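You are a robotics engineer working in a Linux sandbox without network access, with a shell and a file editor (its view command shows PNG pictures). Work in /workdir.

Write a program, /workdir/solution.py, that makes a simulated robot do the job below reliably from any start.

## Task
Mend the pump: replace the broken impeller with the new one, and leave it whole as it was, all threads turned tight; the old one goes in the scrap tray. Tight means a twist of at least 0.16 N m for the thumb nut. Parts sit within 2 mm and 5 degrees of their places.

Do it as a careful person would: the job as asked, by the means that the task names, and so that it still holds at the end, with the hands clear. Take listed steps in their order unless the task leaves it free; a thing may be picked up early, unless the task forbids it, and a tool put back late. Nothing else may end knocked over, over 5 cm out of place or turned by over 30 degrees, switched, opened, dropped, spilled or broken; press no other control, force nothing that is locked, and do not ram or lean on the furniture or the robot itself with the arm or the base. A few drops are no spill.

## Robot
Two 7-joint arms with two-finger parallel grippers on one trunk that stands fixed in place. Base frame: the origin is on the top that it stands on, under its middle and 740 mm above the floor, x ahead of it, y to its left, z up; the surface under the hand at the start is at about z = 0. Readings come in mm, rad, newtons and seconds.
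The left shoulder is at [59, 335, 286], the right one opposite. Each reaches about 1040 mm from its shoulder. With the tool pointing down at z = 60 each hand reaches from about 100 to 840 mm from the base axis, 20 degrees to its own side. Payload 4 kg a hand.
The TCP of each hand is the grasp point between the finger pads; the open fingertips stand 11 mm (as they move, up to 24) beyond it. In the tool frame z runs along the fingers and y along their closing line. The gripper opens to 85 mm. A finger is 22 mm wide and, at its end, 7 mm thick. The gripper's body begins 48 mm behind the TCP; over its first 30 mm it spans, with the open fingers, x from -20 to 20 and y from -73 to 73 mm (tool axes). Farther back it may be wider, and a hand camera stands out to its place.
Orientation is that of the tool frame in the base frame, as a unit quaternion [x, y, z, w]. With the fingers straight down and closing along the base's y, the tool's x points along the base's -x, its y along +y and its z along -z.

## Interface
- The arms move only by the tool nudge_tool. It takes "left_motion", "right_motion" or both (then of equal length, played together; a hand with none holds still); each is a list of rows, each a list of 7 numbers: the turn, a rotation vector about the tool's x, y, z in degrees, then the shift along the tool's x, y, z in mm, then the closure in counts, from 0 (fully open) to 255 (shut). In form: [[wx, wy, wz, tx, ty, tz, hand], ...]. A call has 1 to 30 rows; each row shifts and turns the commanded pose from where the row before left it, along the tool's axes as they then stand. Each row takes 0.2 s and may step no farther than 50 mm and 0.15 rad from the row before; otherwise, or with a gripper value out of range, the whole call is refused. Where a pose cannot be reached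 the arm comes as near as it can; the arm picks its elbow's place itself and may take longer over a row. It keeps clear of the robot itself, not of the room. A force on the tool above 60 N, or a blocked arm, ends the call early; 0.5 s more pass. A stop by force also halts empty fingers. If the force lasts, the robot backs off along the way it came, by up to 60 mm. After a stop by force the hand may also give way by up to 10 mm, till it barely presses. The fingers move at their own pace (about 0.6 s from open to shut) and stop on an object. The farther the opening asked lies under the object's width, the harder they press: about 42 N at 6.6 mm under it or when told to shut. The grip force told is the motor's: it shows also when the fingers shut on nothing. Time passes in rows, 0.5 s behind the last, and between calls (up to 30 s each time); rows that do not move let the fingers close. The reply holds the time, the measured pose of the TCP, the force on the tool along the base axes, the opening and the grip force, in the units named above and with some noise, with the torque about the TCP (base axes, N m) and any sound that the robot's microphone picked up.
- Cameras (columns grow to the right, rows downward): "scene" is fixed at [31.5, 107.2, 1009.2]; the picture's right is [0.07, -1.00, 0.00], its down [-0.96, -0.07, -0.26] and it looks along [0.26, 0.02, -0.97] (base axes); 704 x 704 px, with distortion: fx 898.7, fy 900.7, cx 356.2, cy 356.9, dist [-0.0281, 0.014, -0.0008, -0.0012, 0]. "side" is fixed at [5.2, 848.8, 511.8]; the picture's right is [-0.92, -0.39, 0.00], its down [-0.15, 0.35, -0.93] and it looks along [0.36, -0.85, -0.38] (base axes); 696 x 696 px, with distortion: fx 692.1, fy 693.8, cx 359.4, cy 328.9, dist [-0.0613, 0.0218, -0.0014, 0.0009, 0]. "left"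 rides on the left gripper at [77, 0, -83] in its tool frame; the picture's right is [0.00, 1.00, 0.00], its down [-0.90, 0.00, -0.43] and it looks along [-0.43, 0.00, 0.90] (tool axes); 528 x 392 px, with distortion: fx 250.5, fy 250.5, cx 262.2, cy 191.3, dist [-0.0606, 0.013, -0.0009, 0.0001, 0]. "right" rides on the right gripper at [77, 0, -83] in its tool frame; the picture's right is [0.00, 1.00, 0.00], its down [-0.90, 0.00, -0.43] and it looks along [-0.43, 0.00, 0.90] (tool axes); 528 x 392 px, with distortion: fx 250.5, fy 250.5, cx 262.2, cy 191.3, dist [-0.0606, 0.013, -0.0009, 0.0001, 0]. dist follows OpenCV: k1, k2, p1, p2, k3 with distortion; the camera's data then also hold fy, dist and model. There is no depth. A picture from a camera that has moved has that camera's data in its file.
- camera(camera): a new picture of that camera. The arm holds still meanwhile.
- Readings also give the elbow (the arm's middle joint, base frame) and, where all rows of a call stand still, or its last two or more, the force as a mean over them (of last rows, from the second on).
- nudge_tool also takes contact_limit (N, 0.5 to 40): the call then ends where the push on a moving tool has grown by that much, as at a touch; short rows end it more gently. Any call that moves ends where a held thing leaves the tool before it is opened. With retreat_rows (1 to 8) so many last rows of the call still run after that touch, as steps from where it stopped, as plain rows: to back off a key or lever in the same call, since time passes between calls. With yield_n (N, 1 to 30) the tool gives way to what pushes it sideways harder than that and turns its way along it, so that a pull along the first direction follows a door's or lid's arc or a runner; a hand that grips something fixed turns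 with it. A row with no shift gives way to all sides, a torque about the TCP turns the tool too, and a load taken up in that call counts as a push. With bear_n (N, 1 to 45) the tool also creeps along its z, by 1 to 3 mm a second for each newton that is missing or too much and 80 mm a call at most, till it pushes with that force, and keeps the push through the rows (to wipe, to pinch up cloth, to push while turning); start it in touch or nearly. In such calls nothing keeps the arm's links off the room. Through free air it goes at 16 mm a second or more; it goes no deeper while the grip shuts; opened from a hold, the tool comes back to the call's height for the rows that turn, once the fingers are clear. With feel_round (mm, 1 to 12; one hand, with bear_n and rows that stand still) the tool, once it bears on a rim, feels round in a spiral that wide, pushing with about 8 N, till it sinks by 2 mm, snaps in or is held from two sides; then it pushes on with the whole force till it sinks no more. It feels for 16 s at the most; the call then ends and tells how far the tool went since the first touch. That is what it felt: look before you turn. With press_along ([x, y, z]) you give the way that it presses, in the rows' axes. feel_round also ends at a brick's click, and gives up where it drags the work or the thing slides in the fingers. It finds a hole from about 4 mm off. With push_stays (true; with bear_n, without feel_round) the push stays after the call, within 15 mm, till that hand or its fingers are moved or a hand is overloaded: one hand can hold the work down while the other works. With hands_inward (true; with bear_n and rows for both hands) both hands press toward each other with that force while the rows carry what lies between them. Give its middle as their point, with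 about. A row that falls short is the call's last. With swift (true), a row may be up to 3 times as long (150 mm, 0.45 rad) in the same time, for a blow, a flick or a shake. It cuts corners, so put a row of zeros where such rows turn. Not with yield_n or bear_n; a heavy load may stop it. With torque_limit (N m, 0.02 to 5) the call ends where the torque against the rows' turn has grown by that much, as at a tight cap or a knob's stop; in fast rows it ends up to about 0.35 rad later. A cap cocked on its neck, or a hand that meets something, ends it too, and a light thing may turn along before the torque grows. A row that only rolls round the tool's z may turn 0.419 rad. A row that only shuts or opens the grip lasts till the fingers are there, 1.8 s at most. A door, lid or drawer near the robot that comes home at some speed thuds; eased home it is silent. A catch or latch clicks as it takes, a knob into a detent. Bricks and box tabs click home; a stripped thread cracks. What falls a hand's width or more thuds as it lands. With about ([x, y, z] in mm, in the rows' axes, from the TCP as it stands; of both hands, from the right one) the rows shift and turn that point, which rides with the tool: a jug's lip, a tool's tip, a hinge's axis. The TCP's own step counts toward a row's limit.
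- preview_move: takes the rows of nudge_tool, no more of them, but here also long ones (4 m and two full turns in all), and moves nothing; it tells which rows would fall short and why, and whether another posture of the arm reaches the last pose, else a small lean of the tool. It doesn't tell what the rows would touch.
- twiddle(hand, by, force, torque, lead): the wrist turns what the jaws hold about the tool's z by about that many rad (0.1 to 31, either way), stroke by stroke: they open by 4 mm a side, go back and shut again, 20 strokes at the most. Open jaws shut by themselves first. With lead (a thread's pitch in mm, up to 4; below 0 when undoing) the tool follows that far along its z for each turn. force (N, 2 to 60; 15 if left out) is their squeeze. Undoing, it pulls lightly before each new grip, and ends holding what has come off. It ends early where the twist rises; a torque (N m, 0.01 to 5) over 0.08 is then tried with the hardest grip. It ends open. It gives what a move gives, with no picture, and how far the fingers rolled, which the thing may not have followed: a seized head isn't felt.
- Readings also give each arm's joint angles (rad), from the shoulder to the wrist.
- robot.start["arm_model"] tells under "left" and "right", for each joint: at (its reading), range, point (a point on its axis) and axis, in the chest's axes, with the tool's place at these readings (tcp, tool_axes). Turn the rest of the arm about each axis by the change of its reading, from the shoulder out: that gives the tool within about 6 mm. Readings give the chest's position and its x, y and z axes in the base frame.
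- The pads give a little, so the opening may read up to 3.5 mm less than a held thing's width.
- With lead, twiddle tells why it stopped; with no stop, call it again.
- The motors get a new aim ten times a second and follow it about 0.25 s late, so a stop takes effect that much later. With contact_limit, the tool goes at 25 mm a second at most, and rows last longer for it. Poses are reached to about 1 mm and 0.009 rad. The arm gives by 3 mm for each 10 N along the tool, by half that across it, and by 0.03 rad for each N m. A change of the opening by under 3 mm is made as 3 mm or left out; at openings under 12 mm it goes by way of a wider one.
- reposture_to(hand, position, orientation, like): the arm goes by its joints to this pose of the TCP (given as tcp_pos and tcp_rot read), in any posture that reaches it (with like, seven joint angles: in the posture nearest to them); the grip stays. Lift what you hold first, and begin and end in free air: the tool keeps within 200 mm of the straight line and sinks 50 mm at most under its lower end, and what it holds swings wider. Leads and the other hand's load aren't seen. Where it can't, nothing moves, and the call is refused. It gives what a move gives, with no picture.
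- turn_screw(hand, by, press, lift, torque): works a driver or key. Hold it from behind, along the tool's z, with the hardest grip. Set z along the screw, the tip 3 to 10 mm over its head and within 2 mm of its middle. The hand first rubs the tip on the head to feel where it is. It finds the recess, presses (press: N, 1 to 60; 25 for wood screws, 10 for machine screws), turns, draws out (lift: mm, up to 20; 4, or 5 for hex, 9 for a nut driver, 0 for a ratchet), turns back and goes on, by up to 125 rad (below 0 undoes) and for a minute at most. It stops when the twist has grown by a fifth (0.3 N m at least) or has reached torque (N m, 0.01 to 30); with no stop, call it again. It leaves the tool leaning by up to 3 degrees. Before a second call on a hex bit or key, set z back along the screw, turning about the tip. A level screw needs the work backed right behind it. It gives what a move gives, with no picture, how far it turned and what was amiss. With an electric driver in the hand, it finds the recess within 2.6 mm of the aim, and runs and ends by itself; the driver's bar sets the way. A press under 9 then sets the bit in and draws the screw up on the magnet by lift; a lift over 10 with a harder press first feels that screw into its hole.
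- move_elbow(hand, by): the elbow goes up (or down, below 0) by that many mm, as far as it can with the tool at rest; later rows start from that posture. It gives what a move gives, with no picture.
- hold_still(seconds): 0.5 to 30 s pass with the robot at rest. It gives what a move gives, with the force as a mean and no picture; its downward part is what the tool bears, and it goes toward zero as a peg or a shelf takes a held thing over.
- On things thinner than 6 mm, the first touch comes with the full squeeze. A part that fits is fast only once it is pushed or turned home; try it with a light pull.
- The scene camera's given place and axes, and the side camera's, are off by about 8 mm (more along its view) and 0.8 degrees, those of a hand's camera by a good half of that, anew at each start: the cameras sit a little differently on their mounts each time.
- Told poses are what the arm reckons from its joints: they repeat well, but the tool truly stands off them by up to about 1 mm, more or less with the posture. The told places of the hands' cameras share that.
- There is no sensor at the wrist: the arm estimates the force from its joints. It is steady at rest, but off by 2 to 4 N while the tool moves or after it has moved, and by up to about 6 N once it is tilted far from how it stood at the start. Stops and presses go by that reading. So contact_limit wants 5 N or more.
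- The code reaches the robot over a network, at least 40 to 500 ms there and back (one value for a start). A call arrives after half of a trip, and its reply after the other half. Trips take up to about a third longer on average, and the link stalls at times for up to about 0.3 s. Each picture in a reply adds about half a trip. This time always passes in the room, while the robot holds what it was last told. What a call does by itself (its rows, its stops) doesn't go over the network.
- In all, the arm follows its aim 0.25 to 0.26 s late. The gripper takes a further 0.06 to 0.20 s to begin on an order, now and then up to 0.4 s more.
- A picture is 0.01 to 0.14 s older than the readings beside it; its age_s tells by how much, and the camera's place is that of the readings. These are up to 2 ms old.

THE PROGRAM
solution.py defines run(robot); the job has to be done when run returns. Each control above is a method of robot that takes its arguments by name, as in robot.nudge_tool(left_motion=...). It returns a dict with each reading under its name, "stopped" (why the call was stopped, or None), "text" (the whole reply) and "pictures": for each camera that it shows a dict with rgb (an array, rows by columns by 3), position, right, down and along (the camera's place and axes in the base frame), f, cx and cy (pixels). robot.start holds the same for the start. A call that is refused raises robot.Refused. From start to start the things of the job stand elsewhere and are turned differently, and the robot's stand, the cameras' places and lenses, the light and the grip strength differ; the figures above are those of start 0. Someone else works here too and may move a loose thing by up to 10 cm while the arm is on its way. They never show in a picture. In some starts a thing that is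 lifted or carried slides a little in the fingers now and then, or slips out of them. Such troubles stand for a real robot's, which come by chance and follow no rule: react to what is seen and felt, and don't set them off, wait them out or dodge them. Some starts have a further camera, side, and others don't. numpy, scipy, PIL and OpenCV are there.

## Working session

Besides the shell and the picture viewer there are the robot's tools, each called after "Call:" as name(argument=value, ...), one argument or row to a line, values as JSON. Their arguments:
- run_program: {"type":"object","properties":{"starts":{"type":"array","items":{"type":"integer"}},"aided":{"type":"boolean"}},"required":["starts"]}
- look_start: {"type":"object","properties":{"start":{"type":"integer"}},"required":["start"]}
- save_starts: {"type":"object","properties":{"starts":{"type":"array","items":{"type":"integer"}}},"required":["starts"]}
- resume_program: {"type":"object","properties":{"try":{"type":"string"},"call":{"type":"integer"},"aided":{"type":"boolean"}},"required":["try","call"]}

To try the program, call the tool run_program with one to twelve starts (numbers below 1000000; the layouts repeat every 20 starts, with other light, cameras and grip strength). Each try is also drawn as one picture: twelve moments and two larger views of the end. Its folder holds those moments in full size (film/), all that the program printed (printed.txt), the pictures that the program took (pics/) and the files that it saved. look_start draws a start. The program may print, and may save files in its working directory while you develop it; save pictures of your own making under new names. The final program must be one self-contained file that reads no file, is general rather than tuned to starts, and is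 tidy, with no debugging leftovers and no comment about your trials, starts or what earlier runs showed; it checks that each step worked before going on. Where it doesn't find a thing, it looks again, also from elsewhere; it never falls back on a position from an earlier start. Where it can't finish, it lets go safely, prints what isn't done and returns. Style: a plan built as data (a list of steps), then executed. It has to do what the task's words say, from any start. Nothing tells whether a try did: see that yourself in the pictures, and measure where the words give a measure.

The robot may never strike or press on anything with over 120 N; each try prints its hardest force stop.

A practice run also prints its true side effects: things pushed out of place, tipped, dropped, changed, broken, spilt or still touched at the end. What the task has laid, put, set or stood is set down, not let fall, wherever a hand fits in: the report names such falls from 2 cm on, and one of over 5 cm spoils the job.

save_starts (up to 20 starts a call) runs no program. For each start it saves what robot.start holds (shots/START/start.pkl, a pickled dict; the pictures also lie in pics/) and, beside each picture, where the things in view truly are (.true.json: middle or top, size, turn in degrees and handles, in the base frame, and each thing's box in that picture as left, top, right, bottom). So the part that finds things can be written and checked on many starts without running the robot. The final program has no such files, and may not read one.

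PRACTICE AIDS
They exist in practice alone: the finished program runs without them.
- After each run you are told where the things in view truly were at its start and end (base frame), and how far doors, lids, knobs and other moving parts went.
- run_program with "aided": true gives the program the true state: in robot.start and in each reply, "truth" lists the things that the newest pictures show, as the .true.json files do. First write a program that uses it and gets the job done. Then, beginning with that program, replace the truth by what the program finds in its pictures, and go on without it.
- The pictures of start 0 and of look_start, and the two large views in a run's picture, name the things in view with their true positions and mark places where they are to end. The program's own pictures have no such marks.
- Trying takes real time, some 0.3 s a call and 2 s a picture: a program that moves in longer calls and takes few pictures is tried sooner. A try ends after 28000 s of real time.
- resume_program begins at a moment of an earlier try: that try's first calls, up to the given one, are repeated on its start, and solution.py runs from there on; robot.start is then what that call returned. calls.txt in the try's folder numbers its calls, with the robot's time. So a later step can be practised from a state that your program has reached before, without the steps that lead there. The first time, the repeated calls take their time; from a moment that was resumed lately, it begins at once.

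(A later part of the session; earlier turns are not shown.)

```bash
cd /workdir; cat src/e_arm.py src/f_room.py src/g_job.py
```

```text
# ---------------------------------------------------------------- the arm
# A stance is the TCP's x, y and z, the tool's yaw, and its lean about the fingers' closing line.

UP = np.array([0, 0, 1, 0, 0])
SHUT = 255
PITCH = 1.0


def attitude(yaw, lean):
    """The tool's axes. At yaw 0 the fingers close along y, and the camera is on the robot's side."""
    turn = Rotation.from_euler('ZY', np.stack([yaw, -lean], axis=-1), degrees=True)
    return turn.as_matrix() @ np.diag([-1.0, 1.0, -1.0])


def stance_of(tool):
    yaw = np.degrees(np.arctan2(-tool.axes[0, 1], tool.axes[1, 1]))
    ahead, _, up = tool.axes[:, 2] @ rot('z', yaw)
    return np.r_[tool.pos, yaw, np.degrees(np.arctan2(ahead, -up))]


def tool_of(stance):
    return Pose(stance[:3], attitude(*stance[3:]))


def between(way, climb=15):
    """Stances along a way, one for each row."""
    stances = []
    for start, end in zip(way, way[1:]):
        change = end - start
        count = max(np.linalg.norm(change[:2]) / 40, abs(change[2]) / climb, np.linalg.norm(change[3:]) / 8)
        stances.extend(np.linspace(start, end, int(count) + 2)[1:])
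    return np.array(stances)


class Arm:
    def __init__(self, robot, side):
        self.robot, self.side, self.closure = robot, side, 0
        self.outward = 1 if side == 'left' else -1
        joints = robot.start['arm_model'][side]
        self.shoulder = np.add(robot.start['chest position'], joints['point'][1])
        self.rest = np.r_[self.shoulder[:2] + (210, 105 * self.outward), 410, 120 * self.outward, 0]
        self.read(robot.start)

    def read(self, reply):
        axes = Rotation.from_quat(reply[f'{self.side}_tcp_rot']).as_matrix()
        self.tool = Pose(reply[f'{self.side}_tcp_pos'], axes)
        self.stance = self.unwound(stance_of(self.tool))
        self.width = reply[f'{self.side}_grip_width']
        self.stopped = reply['stopped'] or ''
        self.gripping = self.closure == SHUT and self.width > 8 and 'left the tool' not in self.stopped

    def wrist_roll(self, stances):
        """The hand's yaw against the arm's heading, from the middle of the wrist's range."""
        heading = np.degrees(np.arctan2(stances[..., 1] - self.shoulder[1], stances[..., 0] - self.shoulder[0]))
        return stances[..., 3] - heading - 154 * self.outward

    def unwound(self, stances):
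        """The same stances, each with its yaw counted within the wrist's range."""
        stances = np.array(stances, float)
        stances[..., 3] -= 360 * np.round(self.wrist_roll(stances) / 360)
        return stances

    def reaches(self, stances):
        wrists = stances[:, :3] - 310 * attitude(stances[:, 3], stances[:, 4])[..., 2]
        stretch = np.linalg.norm(wrists - self.shoulder, axis=1)
        return (stretch > 266) & (stretch < 715) & (np.abs(self.wrist_roll(stances)) < 146)

    def play(self, rows, **limits):
        motion = [[float(value) for value in row] for row in rows]
        self.read(self.robot.nudge_tool(**{f'{self.side}_motion': motion}, **limits))
        if self.closure == SHUT and not self.gripping:
            raise Trouble('the fingers are empty')
        if self.stopped and not limits:
            raise Trouble(self.stopped)

    def move(self, *way, climb=15, **limits):
        stances = between([self.stance, *way], climb)
        for first in range(0, len(stances), 30):
            tool, rows = self.tool, []
            for stance in stances[first:first + 30]:
                step = tool.inverse() * tool_of(stance)
                shift = np.round(step.pos, 1)
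                turn = np.round(Rotation.from_matrix(step.axes).as_rotvec(degrees=True), 1)
                rows.append([*turn, *shift, self.closure])
                tool = tool * Pose().nudged(shift, turn)
            self.play(rows, **limits)
            if self.stopped:
                return
            if np.linalg.norm(self.tool.pos - tool.pos) > 12:
                raise Trouble('the arm falls short')

    def settle(self, goal):
        """Go to a stance close by, as exactly as the arm can."""
        for _ in range(4):
            self.move(goal, climb=5)
            error = np.abs(self.stance - goal)
            if np.hypot(*error[:2]) < 0.35 and error[2] < 1 and error[3:].max() < 0.4:
                return
        if error.max() > 3:
            raise Trouble('the arm falls short')

    def lower(self, goal, push=6, climb=2):
        """Go down until there, or until something is felt twice; tells how far above the goal that is."""
        for _ in range(4):
            before = self.stance[2]
            self.move(goal, climb=climb, contact_limit=push)
            if not self.stopped or before - self.stance[2] < 1:
                break
        return self.stance[2] - goal[2]

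    def swing(self, stance):
        """Go by the joints to a stance high in the air, with the elbow up."""
        stance = self.unwound(stance)
        roll = 0.4 - self.outward * np.radians(self.wrist_roll(stance))
        self.read(self.robot.reposture_to(
            hand=self.side, position=stance[:3].tolist(), like=[0.6, 0.25, -0.05, 1.4, 0, 1.5, float(roll)],
            orientation=Rotation.from_matrix(tool_of(stance).axes).as_quat().tolist()))

    def draw_back(self):
        """Draw the open hand back along its fingers, and take it to its rest."""
        self.move(self.stance - 70 * np.r_[self.tool.axes[:, 2], 0, 0], self.rest, climb=25)

    def open(self, opening):
        self.closure = round((85 - opening) * 3)
        self.play([[0] * 6 + [self.closure]])

    def shut(self):
        self.closure = SHUT
        self.play([[0] * 6 + [SHUT]])

    def snatch(self):
        """Shut the fingers while the hand is already on its way up."""
        steps = [(0.5, self.closure)] * 2 + [(0.5, SHUT)] * 5 + [(2, SHUT)] * 2
        self.closure = SHUT
        self.play([[0, 0, 0, 0, 0, -step, closure] for step, closure in steps])

    def roll(self, angle, lead=0.0, press=0.0, **limits):
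        """Roll clockwise (below 0: back), going press mm deeper at once and lead mm with each turn."""
        count = int(abs(angle) / 8.3) + 1
        depths = np.round(np.r_[0, press + np.linspace(0, lead * angle / 360, count + 1)[1:]], 1)
        self.play([[0, 0, round(angle / count, 1), 0, 0, step, self.closure] for step in np.diff(depths)], **limits)

    def twiddle(self, angle, torque):
        """Turn clockwise by this angle at most, and let go. Tells whether the torque was reached."""
        self.read(self.robot.twiddle(hand=self.side, by=float(np.radians(angle)), lead=PITCH, force=25, torque=torque))
        self.closure, self.gripping = round((85 - self.width) * 3), False
        return 'rose to the torque' in self.stopped


# ---------------------------------------------------------------- room to move

CELL = 2.5
FLOOR = np.stack(np.meshgrid(np.arange(-100, 600, CELL), np.arange(-480, 420, CELL), [0.0], indexing='ij'),
                 axis=-1)[:, :, 0]
BACK = 445                  # what stands beyond this x is taken to be as tall as a leaflet
CLUTTER_TOP, LEAFLET_TOP = 45, 275
ROBOT = [cylinder(55, 0, 60), cylinder(40, 0, 105, (45, 0)), cylinder(27, 0, 999),
         cylinder(50, 0, 999, (60, 330)), cylinder(50, 0, 999, (60, -330))]


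def cell_of(points):
    cells = np.round((points[..., :2] - FLOOR[0, 0, :2]) / CELL).astype(int)
    return tuple(np.moveaxis(np.clip(cells, 0, np.array(FLOOR.shape[:2]) - 1), -1, 0))


def footprint(solid, grow=0):
    mask = np.zeros(FLOOR.shape[:2], np.uint8)
    cv2.fillConvexPoly(mask, cv2.convexHull(np.stack(cell_of(solid)[::-1], axis=1).astype(np.int32)), 1)
    return cv2.dilate(mask, cv2.getStructuringElement(cv2.MORPH_ELLIPSE, (2 * grow + 1,) * 2)) > 0


def bare_mat(view):
    """The cells of the floor that a view shows, from well above, as bare mat."""
    rays = FLOOR - view.camera.pos
    steep = np.hypot(rays[..., 0], rays[..., 1]) < -1.1 * rays[..., 2]
    pixels = view.project(FLOOR[steep])
    bare = np.zeros_like(steep)
    bare[steep] = view.shows(pixels) & view.at(ndimage.binary_opening(view.share('mat') > 0.5, iterations=3), pixels)
    return bare


def hand_balls(opening):
    """Balls (x, y, z, radius) that hold the hand, its camera and the wrist, in the tool frame."""
    tip, half = fingertip(opening), opening / 2
    finger = [(5, half + 3, tip - 5, 6), (5, half + 6, tip - 18, 8), (3, half + 11, tip - 32, 12),
              (3, half + 17, tip - 48, 15), (9, 55 + half / 4, -62, 10), (9, 58, -95, 11), (6, 28, -70, 20)]
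    fingers = np.concatenate([np.multiply(finger, (x, y, 1, 1)) for x in (1, -1) for y in (1, -1)])
    return np.r_[fingers, [(0, 0, -105, 42), (0, 0, -160, 46), (0, 0, -220, 50),
                           (84, 0, -93, 34), (50, 0, -180, 36)]]


class Room:
    """What stands on the table, as a map of heights."""

    def __init__(self, bare, solids):
        heights = np.where(bare, 0, np.where(FLOOR[..., 0] > BACK, LEAFLET_TOP, CLUTTER_TOP))
        for solid in ROBOT + solids:
            heights = np.maximum(heights, footprint(solid) * int(np.ceil(solid[:, 2].max())))
        self.levels = [(top, CELL * (ndimage.distance_transform_edt(heights < top) - 0.5))
                       for top in np.unique(heights[heights > 0])]

    def gap(self, centres, radii):
        """For each set of balls, how near it comes to anything."""
        cells = cell_of(centres)
        gaps = [np.hypot(np.maximum(distance[cells], 0), np.maximum(centres[..., 2] - top, 0))
                for top, distance in self.levels]
        return (np.min(gaps, axis=0) - radii).min(axis=-1)

    def hand_gap(self, stances, opening):
        balls = hand_balls(opening)
        turned = np.einsum('sij,bj->sbi', attitude(stances[:, 3], stances[:, 4]), balls[:, :3])
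        return self.gap(stances[:, None, :3] + turned, balls[:, 3])

    def solids_gap(self, solids, shifts):
        """The gap round these solids if they stand on the floor, for each shift of them."""
        middles = np.array([solid.mean(axis=0) * (1, 1, 0) for solid in solids])
        radii = [np.linalg.norm((solid - middle)[:, :2], axis=1).max() for solid, middle in zip(solids, middles)]
        return self.gap(shifts[:, None] + middles, np.array(radii))


# ---------------------------------------------------------------- the parts

@dataclass
class Grip:
    width: float        # of the part, where the fingers take it
    opening: float      # of the fingers round it
    tips: float         # how far the fingertips stand from the part's foot
    jaws: tuple = tuple(range(0, 180, 15))   # directions across the part in which the fingers may close
    aside: float = 0    # how far to the left of that line they stand

    @property
    def hand_yaws(self):
        return np.add.outer(self.jaws, (90, 270)).ravel()


@dataclass(eq=False)
class Part:
    name: str
    shape: Shape
    seat: tuple         # its foot's place in the pump's frame
    mouth: float        # the height of its foot from which the pump guides it
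    grip: Grip          # from its top
    foot_grip: Grip     # from its foot, should it have tumbled
    key: float = 15     # it fits again after this turn
    push: float = 6     # newtons that seat it
    slack: float = 2.2  # it has gone in if it comes this near to its seat


NUTS = [Part(f'thumb nut {number}', NUT, (x, y, 113), 121, Grip(24, 33, 5), Grip(14, 28, 7.5), slack=1.2)
        for number, (x, y, _) in enumerate(STUDS, 1)]
CLAMP_RING = Part('clamp ring', RING, (0, 0, 109), 127, Grip(41, 52, 4.8),
                  Grip(74, 85, 7, jaws=(90, 210, 330), aside=6.5), key=360)
PUMP_HOUSING = Part('housing', HOUSING, (0, 0, 66), 105, Grip(33, 44, 45),
                    Grip(75, 85, 38, jaws=(60, 90, 120)), key=360)
COIN_TRAP = Part('coin trap', TRAP, (0, 0, 66), 100, Grip(58, 68, 22, jaws=(30, 90, 150)),
                 Grip(58, 70, 20), key=360)
LOCK_CAP = Part('lock cap', CAP, (0, 0, 87), 96, Grip(16, 27, 1.3), Grip(16, 27, 5.5), push=18)
OLD_IMPELLER = Part('broken impeller', BROKEN_IMPELLER, (0, 0, 71), 96, Grip(46, 52, 6.5, jaws=(120,)),
                    Grip(46, 58, 5))
NEW_IMPELLER = Part('new impeller', IMPELLER, (0, 0, 71), 96, Grip(46, 52, 3, jaws=(0, 60, 120)),
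                    Grip(46, 58, 5), key=60, slack=9)
STACK = [CLAMP_RING, PUMP_HOUSING, COIN_TRAP, LOCK_CAP]
PARTS = [*NUTS, *STACK, OLD_IMPELLER, NEW_IMPELLER]

THREAD_TURNS = 6.15         # from where a nut catches to where it bears on the ring
SNUG, FIRM = 0.25, 0.45     # N m, as the wrist reads them
CARRY = 152                 # what travels at this height clears the pump
BOARD_TOP, TRAY_FLOOR = 22, 4
LOOKOUTS = [(400, -190, 320, 0, -20), (380, 110, 320, 0, -20), (270, -30, 320, 0, -20),
            (270, -230, 320, -90, -20), (240, 150, 320, -90, -20), (200, -90, 320, -90, -20)]
MEETING, MEETING_YAW = (400, -150, 410), 80     # where the hands meet, and the way from right to left
SECOND_TRIES = [(0, 0), (0, 0), (1.2, 0), (-1.2, 0), (0, 1.2), (0, -1.2), (2.2, 0), (-2.2, 0)]


def apart(first, second):
    """How much two poses differ, in mm or degrees."""
    return max(np.linalg.norm(first.xy - second.xy), abs(wrap(first.yaw - second.yaw)))


def upright(pose, z):
    return Pose([*pose.xy, z], yaw=pose.yaw)


def in_reach(xy):
    return (np.abs(xy - np.array([270, -30])) < (210, 350)).all(axis=-1)


class Eyes:
    """Looking and getting about: knows where things are, and keeps the hand clear of them."""

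    def __init__(self, robot):
        self.robot = robot
        self.left, self.right = Arm(robot, 'left'), Arm(robot, 'right')
        self.arm = self.right                                   # the one at work
        self.lens, self.mat = Lens(), None
        self.bare = np.zeros(FLOOR.shape[:2], bool)
        self.pump = self.tray = None
        self.loose = {}                                         # part: its pose, if off the pump
        self.turns = {nut: THREAD_TURNS for nut in NUTS}        # how far each nut is screwed on
        self.held = self.grip = self.hold = None                # a part, its grip, its pose in the tool frame

    # ------------------------------------------------------------ what is where

    def seat_of(self, part, z=None):
        if z is None:
            z = part.seat[2] + PITCH * (THREAD_TURNS - max(0, self.turns.get(part, THREAD_TURNS)))
        return self.pump * Pose([*part.seat[:2], z])

    def pose_of(self, part):
        if part is self.held:
            return self.arm.tool * self.hold
        return self.loose.get(part) or self.seat_of(part)

    def on_pump(self, part):
        return np.linalg.norm(self.pose_of(part).xy - self.seat_of(part).xy) < 10

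    def ground(self, xy):
        """The height of what a thing that lies here rests on."""
        for pose, shape, z in ((self.pump, BOARD, BOARD_TOP), (self.tray, TRAY, TRAY_FLOOR)):
            if pose and (np.abs(pose.inverse()([*xy, 0])[:2]) < shape.pieces[0].max(axis=0)[:2]).all():
                return z
        return 0

    def room(self, less=(), more=()):
        things = [(self.pump, BOARD), (self.tray, TRAY)]
        things += [(pose, part.shape) for part, pose in self.loose.items() if part is not self.held]
        solids = [solid for pose, shape in things if pose and pose not in less for solid in shape.solids(pose)]
        return Room(self.bare, solids + list(more))

    def claim(self, shape, pose):
        """Take the ground under a known thing off the map of unknown clutter."""
        for piece in shape.pieces:
            self.bare |= footprint(pose(piece), grow=3)

    # ------------------------------------------------------------ getting about

    def travel(self, goal):
        """Go up, across and down to a stance, by way of the middle if the hand can't turn on the way."""
        arm, room = self.arm, self.room()
        here, goal = arm.stance, arm.unwound(goal)
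        below = here[2] - self.held.shape.span(self.pose_of(self.held))[0] if self.held else 25
        up, over = (stance + UP * max(0, CARRY + below - stance[2]) for stance in (here, goal))
        middle = [290, np.clip((here[1] + goal[1]) / 2, -200, 100), max(up[2], over[2])]
        ways = [up, over], [up, np.r_[middle, here[3:]], np.r_[middle, goal[3:]], over]
        way = max(ways, key=lambda way: min(room.hand_gap(between(way)[:-1 or None], arm.width).min(initial=3), 3))
        arm.move(*way, goal)
        if np.abs(arm.stance - goal).max() > 4:
            arm.settle(goal)

    def rate(self, stances, opening, room, margin=2):
        """How good each stance is; -inf where it is out of reach or the hand has no room."""
        gap = room.hand_gap(stances, opening)
        roll = np.abs(self.arm.wrist_roll(stances) + 14 * self.arm.outward)
        merit = np.minimum(gap, 18) - roll / 30 - 2 * np.abs(stances[:, 4])
        return np.where(self.arm.reaches(stances) & (gap > margin), merit, -np.inf)

    def look(self):
        arm = self.arm
        picture = self.robot.camera(camera=arm.side)['pictures'][arm.side]
        view = View(picture, self.lens, self.mat, [arm.tool(solid) for solid in finger_solids(arm.width)])
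        if self.pump:
            self.bare |= bare_mat(view)
        return view

    def look_down(self, xy, z=225, yaw=-90):
        """A view from over a place, or from as near to that as the hand has room."""
        wish = np.array([*xy, z, yaw, 0])
        changes = [(0, 0, rise, turn, 0) for rise in (0, 40, 80) for turn in range(-180, 180, 30)]
        stances = self.arm.unwound(wish + sorted(changes, key=lambda change: change[2] + abs(change[3])))
        fine = self.arm.reaches(stances) & (self.room().hand_gap(stances, self.arm.width) > 15)
        self.travel(stances[fine][0] if fine.any() else LOOKOUTS[2])
        return self.look()

    def looks_around(self, xy):
        """Views from ever farther from a place."""
        yield self.look_down(xy, 225, self.arm.stance[3])
        yield self.look_down(xy, 260, self.arm.stance[3] + 120)
        for stance in sorted(LOOKOUTS, key=lambda stance: np.linalg.norm(stance[:2] - xy)):
            self.travel(stance)
            yield self.look()

    def past_hand(self, view):
        return view.behind(self.held.shape.solids(self.pose_of(self.held))) if self.held else view

    # ------------------------------------------------------------ finding things

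    def survey(self):
        """Find the pump, measure the camera against it, and then find the tray and the new impeller."""
        self.pump, views, boards = None, [], []
        for stance in LOOKOUTS:
            self.travel(stance)
            views.append(self.look())
            self.mat = np.median([view.mat for view in views], axis=0)
            self.bare |= bare_mat(views[-1])
            boards += [fit([BOARD], found.pose, views[-1:], (30, 30, 15, 1, 1, 10))
                       for found in search(BOARD, views[-1], 0, in_reach)[:2]]
            if len(views) >= 3 and any(found.support > 0.6 and found.count > 100 for found in boards):
                break
        else:
            raise Trouble('the pump is not to be seen')
        pump = upright(max(boards, key=lambda found: found.count * found.support).pose, 0)
        views = self.calibrate(pump, views)
        self.bare = np.any([bare_mat(view) for view in views], axis=0)
        self.claim(BOARD, self.pump)
        self.tray = self.seek('the tray', TRAY, self.pump.xy, views)
        self.loose[NEW_IMPELLER] = self.seek('the new impeller', IMPELLER, self.pump.xy, views)

    def calibrate(self, pump, far):
        near = [self.look_down(pump.xy + (0, aside), z, yaw)
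                for aside, z, yaw in ((40, 220, -10), (-40, 250, -70), (40, 235, -130), (-30, 220, -190))]
        give, lens_give = (30, 30, 0, 0, 0, 10), (5, 5, 10, 0.5, 0.5, 0.5, 0.6)
        pump = match_outline(BOARD, pump, near[0], 40, range(-6, 7, 3))[1]
        pump = fit([BOARD], pump, near, give, (16, 10, 6), lens_give).pose
        pump = max((pump, pump.nudged(turn=(0, 0, 180))),
                   key=lambda pose: sum(match_outline(THREE_NUTS, pose, view, 12, [0])[0] for view in near))
        pump = fit([BOARD, THREE_NUTS], pump, near, give, (12, 8, 5, 3), lens_give).pose
        pump = fit([BOARD, THREE_NUTS], pump, near + far, give, (6, 4, 3, 2, 2), lens_give).pose
        if min(fit([BOARD, THREE_NUTS], pump, [view], (0.5,) * 3 + (0,) * 3, (2,)).support for view in near) < 0.6:
            self.lens.adjust(np.zeros(7))
            raise Trouble('the views of the pump do not agree')
        self.pump = pump
        return far + near

    def seek(self, name, shape, near, views=(), taken=()):
        """Search for a thing in these views and then in new ones, starting near a place."""
        def candidates(view):
            for z in (0,) if shape in (BOARD, TRAY) else (0, BOARD_TOP, TRAY_FLOOR):
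                def allowed(xy):
                    return (in_reach(xy) and (shape in (BOARD, TRAY) or self.ground(xy) == z)
                            and all(np.linalg.norm(xy - other) > 15 for other in taken))
                yield from (found for found in search(shape, view, z, allowed)
                            if found.support > 0.6 and allowed(found.pose.xy))

        for batch in chain([views], ([self.past_hand(view)] for view in self.looks_around(near))):
            found = [found for view in batch for found in candidates(view)]
            if found:
                pose = max(found, key=lambda found: found.count * found.support ** 2).pose
                self.claim(shape, pose)
                return pose
        raise Trouble(f'{name} is not to be seen')

    def likely_places(self, part, alike):
        """Where the middle of a lost part may be: in its seat if it was lost there, or where views suggest."""
        if self.on_pump(part):
            yield self.seat_of(part)(part.shape.middle)
        floor = FLOOR[::2, ::2][in_reach(FLOOR[::2, ::2, :2])]
        last, views = self.loose[part].xy, []
        odds = np.exp(-np.linalg.norm(floor[:, :2] - last, axis=1) / 400) * (1 + self.bare[cell_of(floor)]) / 2
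        for view in self.looks_around(last):
            views.append(view.behind(alike))
            vote, place = likeliest_place(part.shape, views, floor, odds)
            if vote > 0.04:
                yield place
                odds[np.linalg.norm(floor[:, :2] - place[:2], axis=1) < 30] = 0

    def locate(self, part):
        """The pose of a part that may lie any way up, from three close views."""
        things = [(other.shape, self.pose_of(other)) for other in PARTS if other is not part] + [(TRAY, self.tray)]
        alike = [solid for shape, pose in things if shape.colour == part.shape.colour for solid in shape.solids(pose)]
        for place in self.likely_places(part, alike):
            views = [self.look_down(place[:2], place[2] + 95, yaw).behind(alike) for yaw in (-30, -130, -230)]
            found = fit_any_way(part.shape, place, views)
            if found.support > 0.55 and found.count > 60:
                return found.pose
        raise Trouble(f'the {part.name} is not to be seen')

    def sight_pump(self, view):
        """Measure the pump in this view, or else find it again. Tells whether it was where expected."""
        found = fit([BOARD], upright(self.pump, 0), [self.past_hand(view)], (2, 2, 0.4, 0, 0, 1.5), (6, 3, 2, 2))
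        if found.support > 0.6 and found.count > 60:
            self.pump = upright(found.pose, 0)
            return True
        pump = self.seek('the pump', BOARD, self.pump.xy, [self.past_hand(view)])
        self.pump = Pose(pump.pos, yaw=self.pump.yaw + wrap(pump.yaw - self.pump.yaw, 180))
        return False

    def sight(self, part, view):
        """Measure a part in this view, or else find it again. Tells whether it was where expected."""
        if part not in self.loose:
            return self.sight_pump(view)
        before = self.loose[part]
        found = settle_on(part.shape, before, view, 14)
        if found and found.support > 0.55:
            self.loose[part] = found.pose
            return True
        others = [pose.xy for other, pose in self.loose.items() if other is not part]
        pose = self.seek(f'the {part.name}', part.shape, before.xy, [view], others)
        period = part.shape.period
        self.loose[part] = Pose(pose.pos, yaw=before.yaw + (period and wrap(pose.yaw - before.yaw, period)))
        return False

    def sight_tray(self, view):
        view = self.past_hand(view)
        found = settle_on(TRAY, self.tray, view, 10)
        there = found and found.support > 0.5 and found.count > 40
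        self.tray = found.pose if there else self.seek('the tray', TRAY, self.tray.xy, [view])
        return there

    def pump_lifted(self, part, view):
        """Whether the pump has come up with a part that is being drawn off it."""
        fits = [fit([BOARD], self.pump.nudged((0, 0, rise)), [self.past_hand(view)], (3, 3, 5, 2, 2, 2), (8, 4, 2))
                for rise in (0, 8, 16)]
        return max(fits, key=lambda found: found.count).pose([*part.seat[:2], 0])[2] > 5

    def above_seat(self, part, view, heights=(0,)):
        """How far above its seat the view shows a part on the pump; None if it is not seen there."""
        if not self.sight_pump(view):
            return None
        seat = self.seat_of(part, part.seat[2])
        found = max((fit([part.shape], seat.nudged((0, 0, height)), [view], (0.5, 0.5, 2, 0, 0, 0), (4, 2, 2))
                     for height in heights), key=lambda found: found.count)
        there = found.support > 0.3 and np.linalg.norm(found.pose.xy - seat.xy) < 2
        return found.pose.pos[2] - part.seat[2] if there else None
```

```bash
cd /workdir; cat src/h_hands.py src/i_plan.py
```

```text
class Job(Eyes):
    """The steps of the repair. Each can be tried again from wherever it was left."""

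    def get_ready(self):
        middle = np.r_[self.right.shoulder[:2] + (320, 100), 410, self.right.stance[3:]]
        for arm, goal in ((self.left, self.left.rest), (self.right, middle)):
            arm.move(arm.stance + (goal - arm.stance) * (0.15, 0.15, 0.6, 0, 0), goal, climb=25)
        self.right.swing([*MEETING, -90, 0])

    # ------------------------------------------------------------ taking hold

    def grasps(self, part, pose, yaws, lean=0):
        """Stances that hold a part which stands at this pose."""
        yaws = np.asarray(yaws, float)
        leans = np.full(len(yaws), float(lean))
        tips = pose([0, 0, part.grip.tips + 11 * abs(np.sin(np.radians(lean)))])
        return self.arm.unwound(np.c_[tips - fingertip(part.grip.width) * attitude(yaws, leans)[..., 2], yaws, leans])

    def best_grasp(self, part, for_seat=False):
        """The best way to take a part; with for_seat, one in which it can also be put in its place."""
        pose = self.pose_of(part)
        yaws = pose.yaw + part.grip.hand_yaws
        room = self.room(less=[pose, self.pump] if self.on_pump(part) else [pose])
        slants = [(0, 0)]
        if not (self.on_pump(part) or for_seat):
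            slants = product((0, -15, 15), range(-30, 31, 5))
        options = [(skew, self.grasps(part, pose, yaws + skew, lean)) for skew, lean in slants]
        stances = np.concatenate([stances for _, stances in options])
        merit = np.concatenate([self.rate(stances, part.grip.opening, room) - abs(skew) for skew, stances in options])
        if for_seat:
            seat, room = self.seat_of(part), self.room(less=[self.pump])
            merit += [self.rate(self.grasps(part, seat, yaw + seat.yaw - pose.yaw + np.arange(0, 360, part.key)),
                                part.grip.opening, room).max() for yaw in yaws]
        return stances[merit.argmax()] if np.isfinite(merit).any() else None

    def reach_for(self, part, choose):
        """Bring the open fingers round a part, in the grasp that choose gives, looking twice on the way."""
        arm = self.arm
        for _ in range(5):
            grasp, planned = choose(), self.pose_of(part)
            if grasp is None:
                return False
            on_part, above = planned.inverse() * tool_of(grasp), part.shape.span(Pose())[1] - part.grip.tips
            if abs(arm.width - part.grip.opening) > 3:
                self.travel(arm.stance + UP * max(0, CARRY + 25 - arm.stance[2]))
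                arm.open(part.grip.opening)
            self.travel(grasp + UP * 95)
            for rise in (above + 10, None):
                if not self.sight(part, self.look()) or apart(planned, self.pose_of(part)) > 6:
                    break
                grasp = arm.unwound(stance_of(self.pose_of(part) * on_part))
                if rise:
                    arm.move(grasp + UP * (rise + 35))
                    arm.lower(grasp + UP * rise, push=8, climb=5)
            else:
                arm.settle(grasp + UP * (above + 4))
                if arm.lower(grasp) > 3.5:
                    raise Trouble(f'the fingers do not go round the {part.name}')
                return True
        raise Trouble(f'the {part.name} does not stay put')

    def take_hold(self, part, grip):
        """Note how the part that the fingers are shut on sits in them."""
        if abs(self.arm.width - grip.width) > 4:
            raise Trouble(f'the fingers have not got the {part.name}')
        pose = self.pose_of(part)
        found = fit([part.shape], pose, [self.look()], (2, 2, 0.2, 0, 0, 0.7 * bool(part.shape.period)))
        self.held, self.grip = part, grip
        self.hold = self.arm.tool.inverse() * (found.pose if found.support > 0.4 else pose)

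    def check_hold(self, view):
        """See how far the held part has slid in the fingers; tells the height of its foot."""
        shape, pose = self.held.shape, self.pose_of(self.held)
        give = (0, 0, 2, 0, 0, 0.5 * bool(shape.period))
        found = max((fit([shape], pose.nudged((0, 0, -slide)), [view], give, (3, 2))
                     for slide in (0, 3, 6, 9, -3)), key=lambda found: found.count)
        if found.support > 0.4 and abs(found.pose.pos[2] - pose.pos[2]) > 2.3:
            self.hold = self.arm.tool.inverse() * found.pose
        return self.pose_of(self.held).pos[2]

    def pick(self, part, for_seat=False):
        """Take a part and lift it clear; False if there is no such grasp."""
        if not self.reach_for(part, lambda: self.best_grasp(part, for_seat)):
            return False
        if part is LOCK_CAP and part not in self.loose:     # held still, it would snap home again
            self.arm.snatch()
            self.loose[part] = self.seat_of(part).nudged((0, 0, 6.5))
        else:
            self.arm.shut()
        self.take_hold(part, part.grip)
        self.lift()
        return True

    def lift(self):
        """Raise the held part clear of the pump or the ground; if it sticks on the pump, leave it there."""
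        arm, part = self.arm, self.held
        pose, start = self.pose_of(part), arm.stance
        self.loose[part] = pose
        if not self.on_pump(part):
            return arm.move(start + UP * 5, climb=4)
        arm.move(start + UP * max(0, part.mouth + 12 - pose.pos[2]), climb=4)
        if self.pump_lifted(part, self.look()):
            arm.lower(start - UP * 10, push=12)
            del self.loose[part]
            self.let_go()
            raise Trouble(f'the {part.name} sticks on the pump')

    # ------------------------------------------------------------ setting down

    def holding_at(self, pose):
        """The stance that brings the held part to this pose."""
        return self.arm.unwound(stance_of(pose * self.hold.inverse()))

    def free_place(self):
        """A pose on the bare mat, near the pump, with room for the held part as it hangs and for the hand."""
        part, opening = self.held, self.grip.opening
        hanging = Pose(axes=self.pose_of(part).axes)
        hanging.pos[2] = max(0, -part.shape.span(hanging)[0])
        kept = [pose(cylinder(60, 0, 20)) for other, pose in self.loose.items()
                if other is NEW_IMPELLER and other is not part]
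        room = self.room(more=kept)
        places = FLOOR[::4, ::4].reshape(-1, 3)
        places = places[(places[:, 0] > 110) & (places[:, 0] < BACK) & (np.abs(places[:, 1] + 40) < 290)]
        places = places[np.linalg.norm((places - self.right.shoulder)[:, :2], axis=1) > 280]
        options = []
        for yaw in range(0, 360, 30):
            pose = Pose(yaw=yaw) * hanging
            now = self.holding_at(pose)
            later = min(self.grasps(part, pose, part.grip.hand_yaws + pose.yaw),
                        key=lambda grasp: abs(wrap(grasp[3] - now[3])))
            now, later = (self.arm.unwound(grasp + np.pad(places, ((0, 0), (0, 2)))) for grasp in (now, later))
            gap = room.solids_gap(part.shape.solids(pose), places)
            merit = (np.where(gap > 8, np.minimum(gap, 22), -np.inf)
                     + (self.rate(now, opening, room) + self.rate(later, opening, room)) / 2
                     - np.linalg.norm(places - self.pump.pos, axis=1) / 15
                     - np.abs(now[:, 3] - self.arm.stance[3]) / 60)
            options.append((merit.max(), pose.nudged(places[merit.argmax()])))
        merit, pose = max(options, key=lambda option: option[0])
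        if not np.isfinite(merit):
            raise Trouble(f'there is no room for the {part.name}')
        return pose

    def set_down(self, pose):
        """Stand the held part at a pose, by touch, and see that it stands there."""
        arm, part = self.arm, self.held
        self.travel(self.holding_at(pose) + UP * 65)
        self.check_hold(self.look())
        arm.lower(self.holding_at(pose) + UP * 12, push=8, climb=5)
        arm.lower(self.holding_at(pose) - UP * 5)
        if self.check_hold(self.look()) > pose.pos[2] + 10:
            self.bare &= ~footprint(pose(part.shape.pieces[0]), grow=6)
            raise Trouble(f'something is under the {part.name}')
        self.loose[part] = upright(self.pose_of(part), self.ground(pose.xy))
        self.let_go()
        arm.move(arm.stance + UP * 50)
        if not self.sight(part, self.look()):
            raise Trouble(f'the {part.name} did not stay where it was set down')

    def let_go(self):
        """Open the fingers and raise them clear of the part."""
        top = self.held.shape.span(self.pose_of(self.held))[1]
        self.held = None
        self.arm.open(self.grip.opening)
        self.arm.move(self.arm.stance + UP * (top + fingertip(self.grip.width) + 8 - self.arm.stance[2]), climb=6)

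    # ------------------------------------------------------------ putting in place

    def fetch(self, part):
        """Take a part so that it can go on the pump; if it lies badly for that, move it first."""
        for _ in range(2):
            if self.pick(part, for_seat=True):
                return
            if not self.pick(part):
                break
            self.set_down(self.free_place())
        raise Trouble(f'the hand cannot get at the {part.name}')

    def line_up(self, part, turn):
        """Hold the part just above its place, measuring both afresh on the way."""
        for _ in range(4):
            for z in (CARRY, part.mouth + 10):
                goal = self.holding_at(self.seat_of(part, z).nudged(turn=(0, 0, turn)))
                if z == CARRY:
                    self.travel(goal)
                else:
                    self.arm.lower(goal, push=8, climb=5)
                view = self.look()
                self.check_hold(view)
                if not self.sight_pump(view):
                    break
            else:
                return
        raise Trouble('the pump does not stay put')

    def guide_in(self, part, depth, turn):
        """Bring the held part down its place until its foot rests at this height."""
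        arm = self.arm
        for aside in SECOND_TRIES:
            self.line_up(part, turn)
            shift = np.r_[arm.tool.axes[:2, :2] @ aside, 0]
            above, below = (self.holding_at(self.seat_of(part, z).nudged(shift, (0, 0, turn)))
                            for z in (part.mouth + 4, depth - 2 - part.push / 2))
            arm.settle(above)
            arm.lower(below, part.push)
            if -2.5 < self.check_hold(self.look()) - depth < part.slack:
                del self.loose[part]
                return
            self.lift()
        raise Trouble(f'the {part.name} does not go in')

    def check_seat(self, part):
        for view in islice(self.looks_around(self.pump.xy), 3):
            height = self.above_seat(part, view)
            if height is not None and abs(height) < 3.5:
                return
        self.loose[part] = self.seat_of(part)
        raise Trouble(f'the {part.name} is not seen in its place')

    def check_spout(self):
        view = self.look_down(self.pump.xy, yaw=self.pump.yaw + 180)
        found = self.sight_pump(view) and settle_on(HOUSING, self.seat_of(PUMP_HOUSING), view, 4)
        if not found:
            raise Trouble('the spout is not to be seen')
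        if abs(wrap(found.pose.yaw - self.pump.yaw)) > 3:
            self.loose[PUMP_HOUSING] = found.pose
            raise Trouble('the spout does not point as it did')

    def take_off(self, part):
        if not self.pick(part):
            raise Trouble(f'the hand cannot get at the {part.name}')
        self.set_down(self.free_place())

    def scrap(self, part):
        if not self.pick(part):
            raise Trouble(f'the hand cannot get at the {part.name}')
        for _ in range(4):
            poses = [Pose([*self.tray.xy, TRAY_FLOOR], yaw=yaw) for yaw in range(0, 360, 15)]
            merit = self.rate(np.array([self.holding_at(pose) for pose in poses]), part.grip.opening,
                              self.room(less=[self.tray]))
            if not np.isfinite(merit).any():
                raise Trouble('the hand cannot get at the tray')
            pose = poses[merit.argmax()]
            self.travel(self.holding_at(pose) + UP * 100)
            if self.sight_tray(self.look()) and np.linalg.norm(self.tray.xy - pose.xy) < 5:
                return self.set_down(pose)
        raise Trouble('the tray does not stay put')

    def put_on(self, part):
        if part in self.loose:
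            self.fetch(part)
            turns = np.arange(0, 360, part.key)
            stances = np.array([self.holding_at(self.seat_of(part).nudged(turn=(0, 0, turn))) for turn in turns])
            merit = self.rate(stances, part.grip.opening, self.room(less=[self.pump]))
            merit -= np.abs(stances[:, 3] - self.arm.stance[3]) / 60
            self.guide_in(part, part.seat[2], turns[merit.argmax()])
            self.let_go()
        self.check_seat(part)
        if part is PUMP_HOUSING:
            self.check_spout()

    # ------------------------------------------------------------ the thumb nuts

    def stroke_range(self, nut):
        """The least and the greatest yaw between which the hand has room to turn on a nut."""
        stances = self.grasps(nut, self.seat_of(nut), np.arange(0, 360, 3))
        stances = stances[np.argsort(stances[:, 3])]
        gaps = self.room(less=[self.pump]).hand_gap(stances, nut.grip.opening)
        for margin in (5, 1, -3):
            runs, count = ndimage.label(self.arm.reaches(stances) & (gaps > margin))
            yaws = max((stances[runs == run, 3] for run in range(1, count + 1)), key=len, default=[])
            if len(yaws) > 10:
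                spare = max(0, yaws[-1] - yaws[0] - 200) / 2
                return yaws[0] + spare, yaws[-1] - spare
        raise Trouble(f'the hand has no room to turn {nut.name}')

    def nut_grasp(self, nut, end):
        """The stance round a nut on its stud, at one end of the hand's range."""
        return self.grasps(nut, self.seat_of(nut), [self.stroke_range(nut)[end]])[0]

    def reach_for_nut(self, nut, end):
        self.reach_for(nut, lambda: self.nut_grasp(nut, end))

    def centre_on(self, nut):
        """Follow a nut with the open fingers: many strokes make the pump creep."""
        if not self.sight_pump(self.look()):
            raise Trouble('the pump has moved')
        self.arm.settle(self.grasps(nut, self.seat_of(nut), [self.arm.stance[3]])[0])

    def run_nut(self, nut, turns):
        """Turn a nut on by so many turns (below 0: off), or till it is firm. Ends holding it."""
        arm = self.arm
        low, high = self.stroke_range(nut)
        strokes = int(abs(360 * turns) / (high - low)) + 1
        angle = 360 * turns / strokes
        for stroke in range(1, strokes + 1):
            arm.shut()
            if abs(arm.width - nut.grip.width) > 4:
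                raise Trouble(f'the fingers have not got {nut.name}')
            before = arm.stance[3]
            press = 1.2 if turns > 0 and self.turns[nut] < 1 else 0
            arm.roll(angle, PITCH, press, torque_limit=FIRM if turns > 0 else 2 * FIRM)
            self.turns[nut] += (before - arm.stance[3]) / 360
            if arm.stopped and turns < 0:
                raise Trouble(f'{nut.name} does not turn')
            if arm.stopped or stroke == strokes:
                return
            arm.open(nut.grip.opening)
            arm.roll(-angle, press=-press)
            if stroke % 7 == 0:
                self.centre_on(nut)

    def unscrew(self, nut):
        if nut in self.loose:
            return self.take_off(nut)
        self.reach_for_nut(nut, end=0)
        self.run_nut(nut, -max(self.turns[nut] + 0.4, 1))
        self.turns[nut] = 0
        self.take_hold(nut, nut.grip)
        self.lift()
        self.set_down(self.free_place())

    def screw_on(self, nut):
        if nut in self.loose:
            self.turns[nut] = 0
            self.fetch(nut)
            turn = self.stroke_range(nut)[1] - self.holding_at(self.seat_of(nut))[3]
            self.guide_in(nut, self.seat_of(nut).pos[2], turn)
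            self.held = None
        else:
            self.reach_for_nut(nut, end=1)
        self.run_nut(nut, max(THREAD_TURNS - 0.25 - self.turns[nut], 0.1))
        self.arm.open(nut.grip.opening)
        height = self.above_seat(nut, self.look(), heights=(0, 3, 6))
        if height is None:
            self.check_seat(nut)
        elif height > 3:
            self.turns[nut] = max(0, THREAD_TURNS - height / PITCH)
            raise Trouble(f'{nut.name} has not run down')

    def tighten(self, nut):
        """Turn a nut till the wrist feels it snug, then on with the hardest grip till it is firm."""
        self.reach_for_nut(nut, end=1)
        low, high = self.stroke_range(nut)
        span = min(high - low, 85)
        for _ in range(int(1300 / span)):
            snug = self.arm.twiddle(span, SNUG)
            self.arm.move(self.nut_grasp(nut, end=1))
            if snug:
                self.run_nut(nut, 0.3)
                self.turns[nut] = THREAD_TURNS
                return self.arm.open(nut.grip.opening)
        raise Trouble(f'{nut.name} does not get tight')

    # ------------------------------------------------------------ ending

    def check_scrap(self, part):
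        self.sight_tray(self.look_down(self.tray.xy))
        self.sight(part, self.look())
        if self.ground(self.loose[part].xy) != TRAY_FLOOR:
            self.scrap(part)

    def stand_clear(self):
        self.travel(LOOKOUTS[2])

    # ------------------------------------------------------------ after trouble

    def recover(self, part=None):
        """Get the hands free, and the part of the step that failed into its seat or onto its foot."""
        self.free_hands()
        if part in self.loose:
            self.stand_up(part)

    def free_hands(self):
        """Put down what is held, or note where it was lost; leave the right hand at work, open and lifted."""
        arm, part = self.arm, self.held
        if abs(arm.stance[4]) > 45:
            arm.move(np.r_[arm.stance[:3], 150 * arm.outward, 0])
        if part and arm.gripping:
            self.lift()
            pose = self.free_place()
            self.travel(self.holding_at(pose) + UP * 45)
            arm.lower(self.holding_at(pose) - UP * 5, climb=3)
            self.loose[part] = self.pose_of(part)
            self.let_go()
        elif part:
            self.loose[part] = upright(self.pose_of(part), self.ground(self.pose_of(part).xy))
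            self.held = None
        if arm.closure == SHUT:
            arm.open(min(max(arm.width + 8, 30), 85))
        arm.move(arm.stance + UP * max(0, CARRY + 25 - arm.stance[2]), climb=8)
        if arm is self.left:
            self.travel(arm.rest)
            self.arm = self.right
            self.right.move(np.r_[MEETING, self.right.stance[3], 0])
            self.right.swing([*MEETING, -90, 0])

    def give_up(self):
        """Put down right here whatever the hand still holds."""
        if self.held and self.arm.gripping:
            self.arm.lower(self.arm.stance - UP * self.arm.stance[2], climb=4)
            self.let_go()
        self.free_hands()

    def stand_up(self, part):
        """Find a part and handle it till it stands upright, on the ground or in its seat."""
        for _ in range(4):
            before = self.loose[part]
            pose = self.loose[part] = self.locate(part)
            if pose.axes[2, 2] > np.cos(np.radians(6)):
                if abs(pose.pos[2] - self.ground(pose.xy)) < 2.5:
                    yaw = pose.yaw if part.shape.period else before.yaw + 45    # for a grasp unlike the last
                    self.loose[part] = Pose([*pose.xy, self.ground(pose.xy)], yaw=yaw)
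                    return
                if self.sight_pump(self.look()) and self.in_seat(part, pose):
                    del self.loose[part]
                    return
            self.gather(part)
            _, skew, along = self.hold.axes[:, 2]
            if along > 0 and abs(skew) < 0.11:
                self.hand_over()
            self.free_hands()
        raise Trouble(f'the {part.name} does not come to stand')

    def in_seat(self, part, pose):
        seat = self.seat_of(part)
        turned = part.shape.period and abs(wrap(pose.yaw - seat.yaw, part.shape.period))
        return np.linalg.norm(pose.pos - seat.pos) < 3 and turned < 2.5

    def gather(self, part):
        """Take a part as it lies: by its top if that is up, else by its foot."""
        arm, pose = self.arm, self.loose[part]
        axis = pose.axes[:, 2]
        grip, inward = (part.grip, -1) if axis[2] > 0.7 else (part.foot_grip, 1)
        lines = [pose.axes @ rot('z', jaw)[:, 0] for jaw in grip.jaws]
        if abs(axis[2]) < 0.87:
            lines = [np.cross(axis, (0, 0, 1))]
        stances, skews = [], []
        for line, turn, lean in product(lines, (90, 270), range(-30, 31, 5)):
            yaw = np.degrees(np.arctan2(line[1], line[0])) + turn
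            side, closing, along = attitude(yaw, lean).T
            if inward * along @ axis > 0.22:
                z = grip.tips + grip.width / 2 * abs(closing @ axis) - inward * 11 * abs(side @ axis)
                tips = pose([0, 0, z]) + grip.aside * np.cross(axis, line) + 4.5 * (along - (along @ axis) * axis)
                stances.append([*tips - fingertip(grip.width) * along, yaw, lean])
                skews.append(abs(closing @ axis))
        stances = arm.unwound(stances)
        others = [solid for other in PARTS if other is not part for solid in other.shape.solids(self.pose_of(other))]
        room = self.room(less=[pose, self.pump], more=BARE_PUMP.solids(self.pump) + others)
        merit = self.rate(stances, grip.opening, room, margin=-3) - 40 * np.array(skews) + 1.7 * np.abs(stances[:, 4])
        if not np.isfinite(merit).any():
            raise Trouble(f'the hand cannot get at the {part.name}')
        grasp = stances[merit.argmax()]
        above = grasp + UP * (part.shape.span(pose)[1] + fingertip(grip.width) + 10 - grasp[2])
        arm.open(grip.opening)
        self.travel(above + UP * 30)
        arm.settle(above)
        arm.lower(grasp)
        arm.shut()
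        self.take_hold(part, grip)
        self.lift()

    def hand_over(self):
        """Pass a part that the right hand has by its foot over to the left hand."""
        part, left, right = self.held, self.left, self.right
        side, _, along = self.hold.axes[:, 2]
        slant = np.degrees(np.arctan2(side, along))
        yaw, lean = (MEETING_YAW - 180, slant - 90) if slant > -30 else (MEETING_YAW - 360, slant + 90)
        self.travel([*MEETING, *right.stance[3:]])
        right.swing([*MEETING, yaw, 0])
        self.check_hold(self.look())
        right.move(np.r_[MEETING, yaw, lean])
        pose = self.pose_of(part)
        axis = pose.axes[:, 2]
        tips = max(part.grip.tips, part.foot_grip.tips + 2)
        grasp = np.r_[pose([0, 0, tips + fingertip(part.grip.width)]),
                      np.degrees([np.arctan2(axis[1], axis[0]) + np.pi, np.arccos(axis[2])])]
        ready, near = (grasp + gap * np.r_[axis, 0, 0] for gap in (70, 22))
        left.open(min(part.grip.width + 14, 85))
        try:
            left.move(np.r_[ready[:3] + 60 * axis, 230, 0], ready)
            left.settle(near)
            left.move(grasp, contact_limit=8)
            left.shut()
        except Trouble:
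            left.open(part.grip.opening)
            left.draw_back()
            raise
        right.open(self.grip.opening)
        self.arm, self.grip, self.hold = left, part.grip, left.tool.inverse() * pose
        right.draw_back()


# ---------------------------------------------------------------- the plan

PLAN = [
    ('move the arms to where they work', Job.get_ready),
    ('find the pump, the tray and the new impeller', Job.survey),
    *[(f'unscrew {nut.name}', Job.unscrew, nut) for nut in NUTS],
    *[(f'take off the {part.name}', Job.take_off, part) for part in STACK],
    ('put the broken impeller in the scrap tray', Job.scrap, OLD_IMPELLER),
    *[(f'put on the {part.name}', Job.put_on, part) for part in [NEW_IMPELLER, *reversed(STACK)]],
    *[(f'screw on {nut.name}', Job.screw_on, nut) for nut in reversed(NUTS)],
    *[(f'tighten {nut.name}', Job.tighten, nut) for nut in NUTS],
    *[(f'tighten {nut.name} once more', Job.tighten, nut) for nut in NUTS],
    *[(f'see that {nut.name} sits in its place', Job.check_seat, nut) for nut in NUTS],
    ('see that the broken impeller is in the tray', Job.check_scrap, OLD_IMPELLER),
    ('take the hand away', Job.stand_clear),
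]


def attempt(robot, words, action, *things):
    try:
        action(*things)
    except (Trouble, robot.Refused) as trouble:
        print(f'Could not {words}: {trouble}')
        return False
    return True


def carry_out(job, words, action, *things):
    """Try a step a few times, getting the hand free after each failure."""
    for _ in range(4):
        if attempt(job.robot, words, action, job, *things):
            return True
        any(attempt(job.robot, 'put things right', job.recover, *things) for _ in range(3))
        if job.held or job.arm is job.left:
            break
    return False


def run(robot):
    job = Job(robot)
    for number, step in enumerate(PLAN):
        if not carry_out(job, *step):
            attempt(robot, 'let go', job.give_up)
            print('Not done:', '; '.join(words for words, *_ in PLAN[number:]))
            return
    print('The pump is mended.')
```

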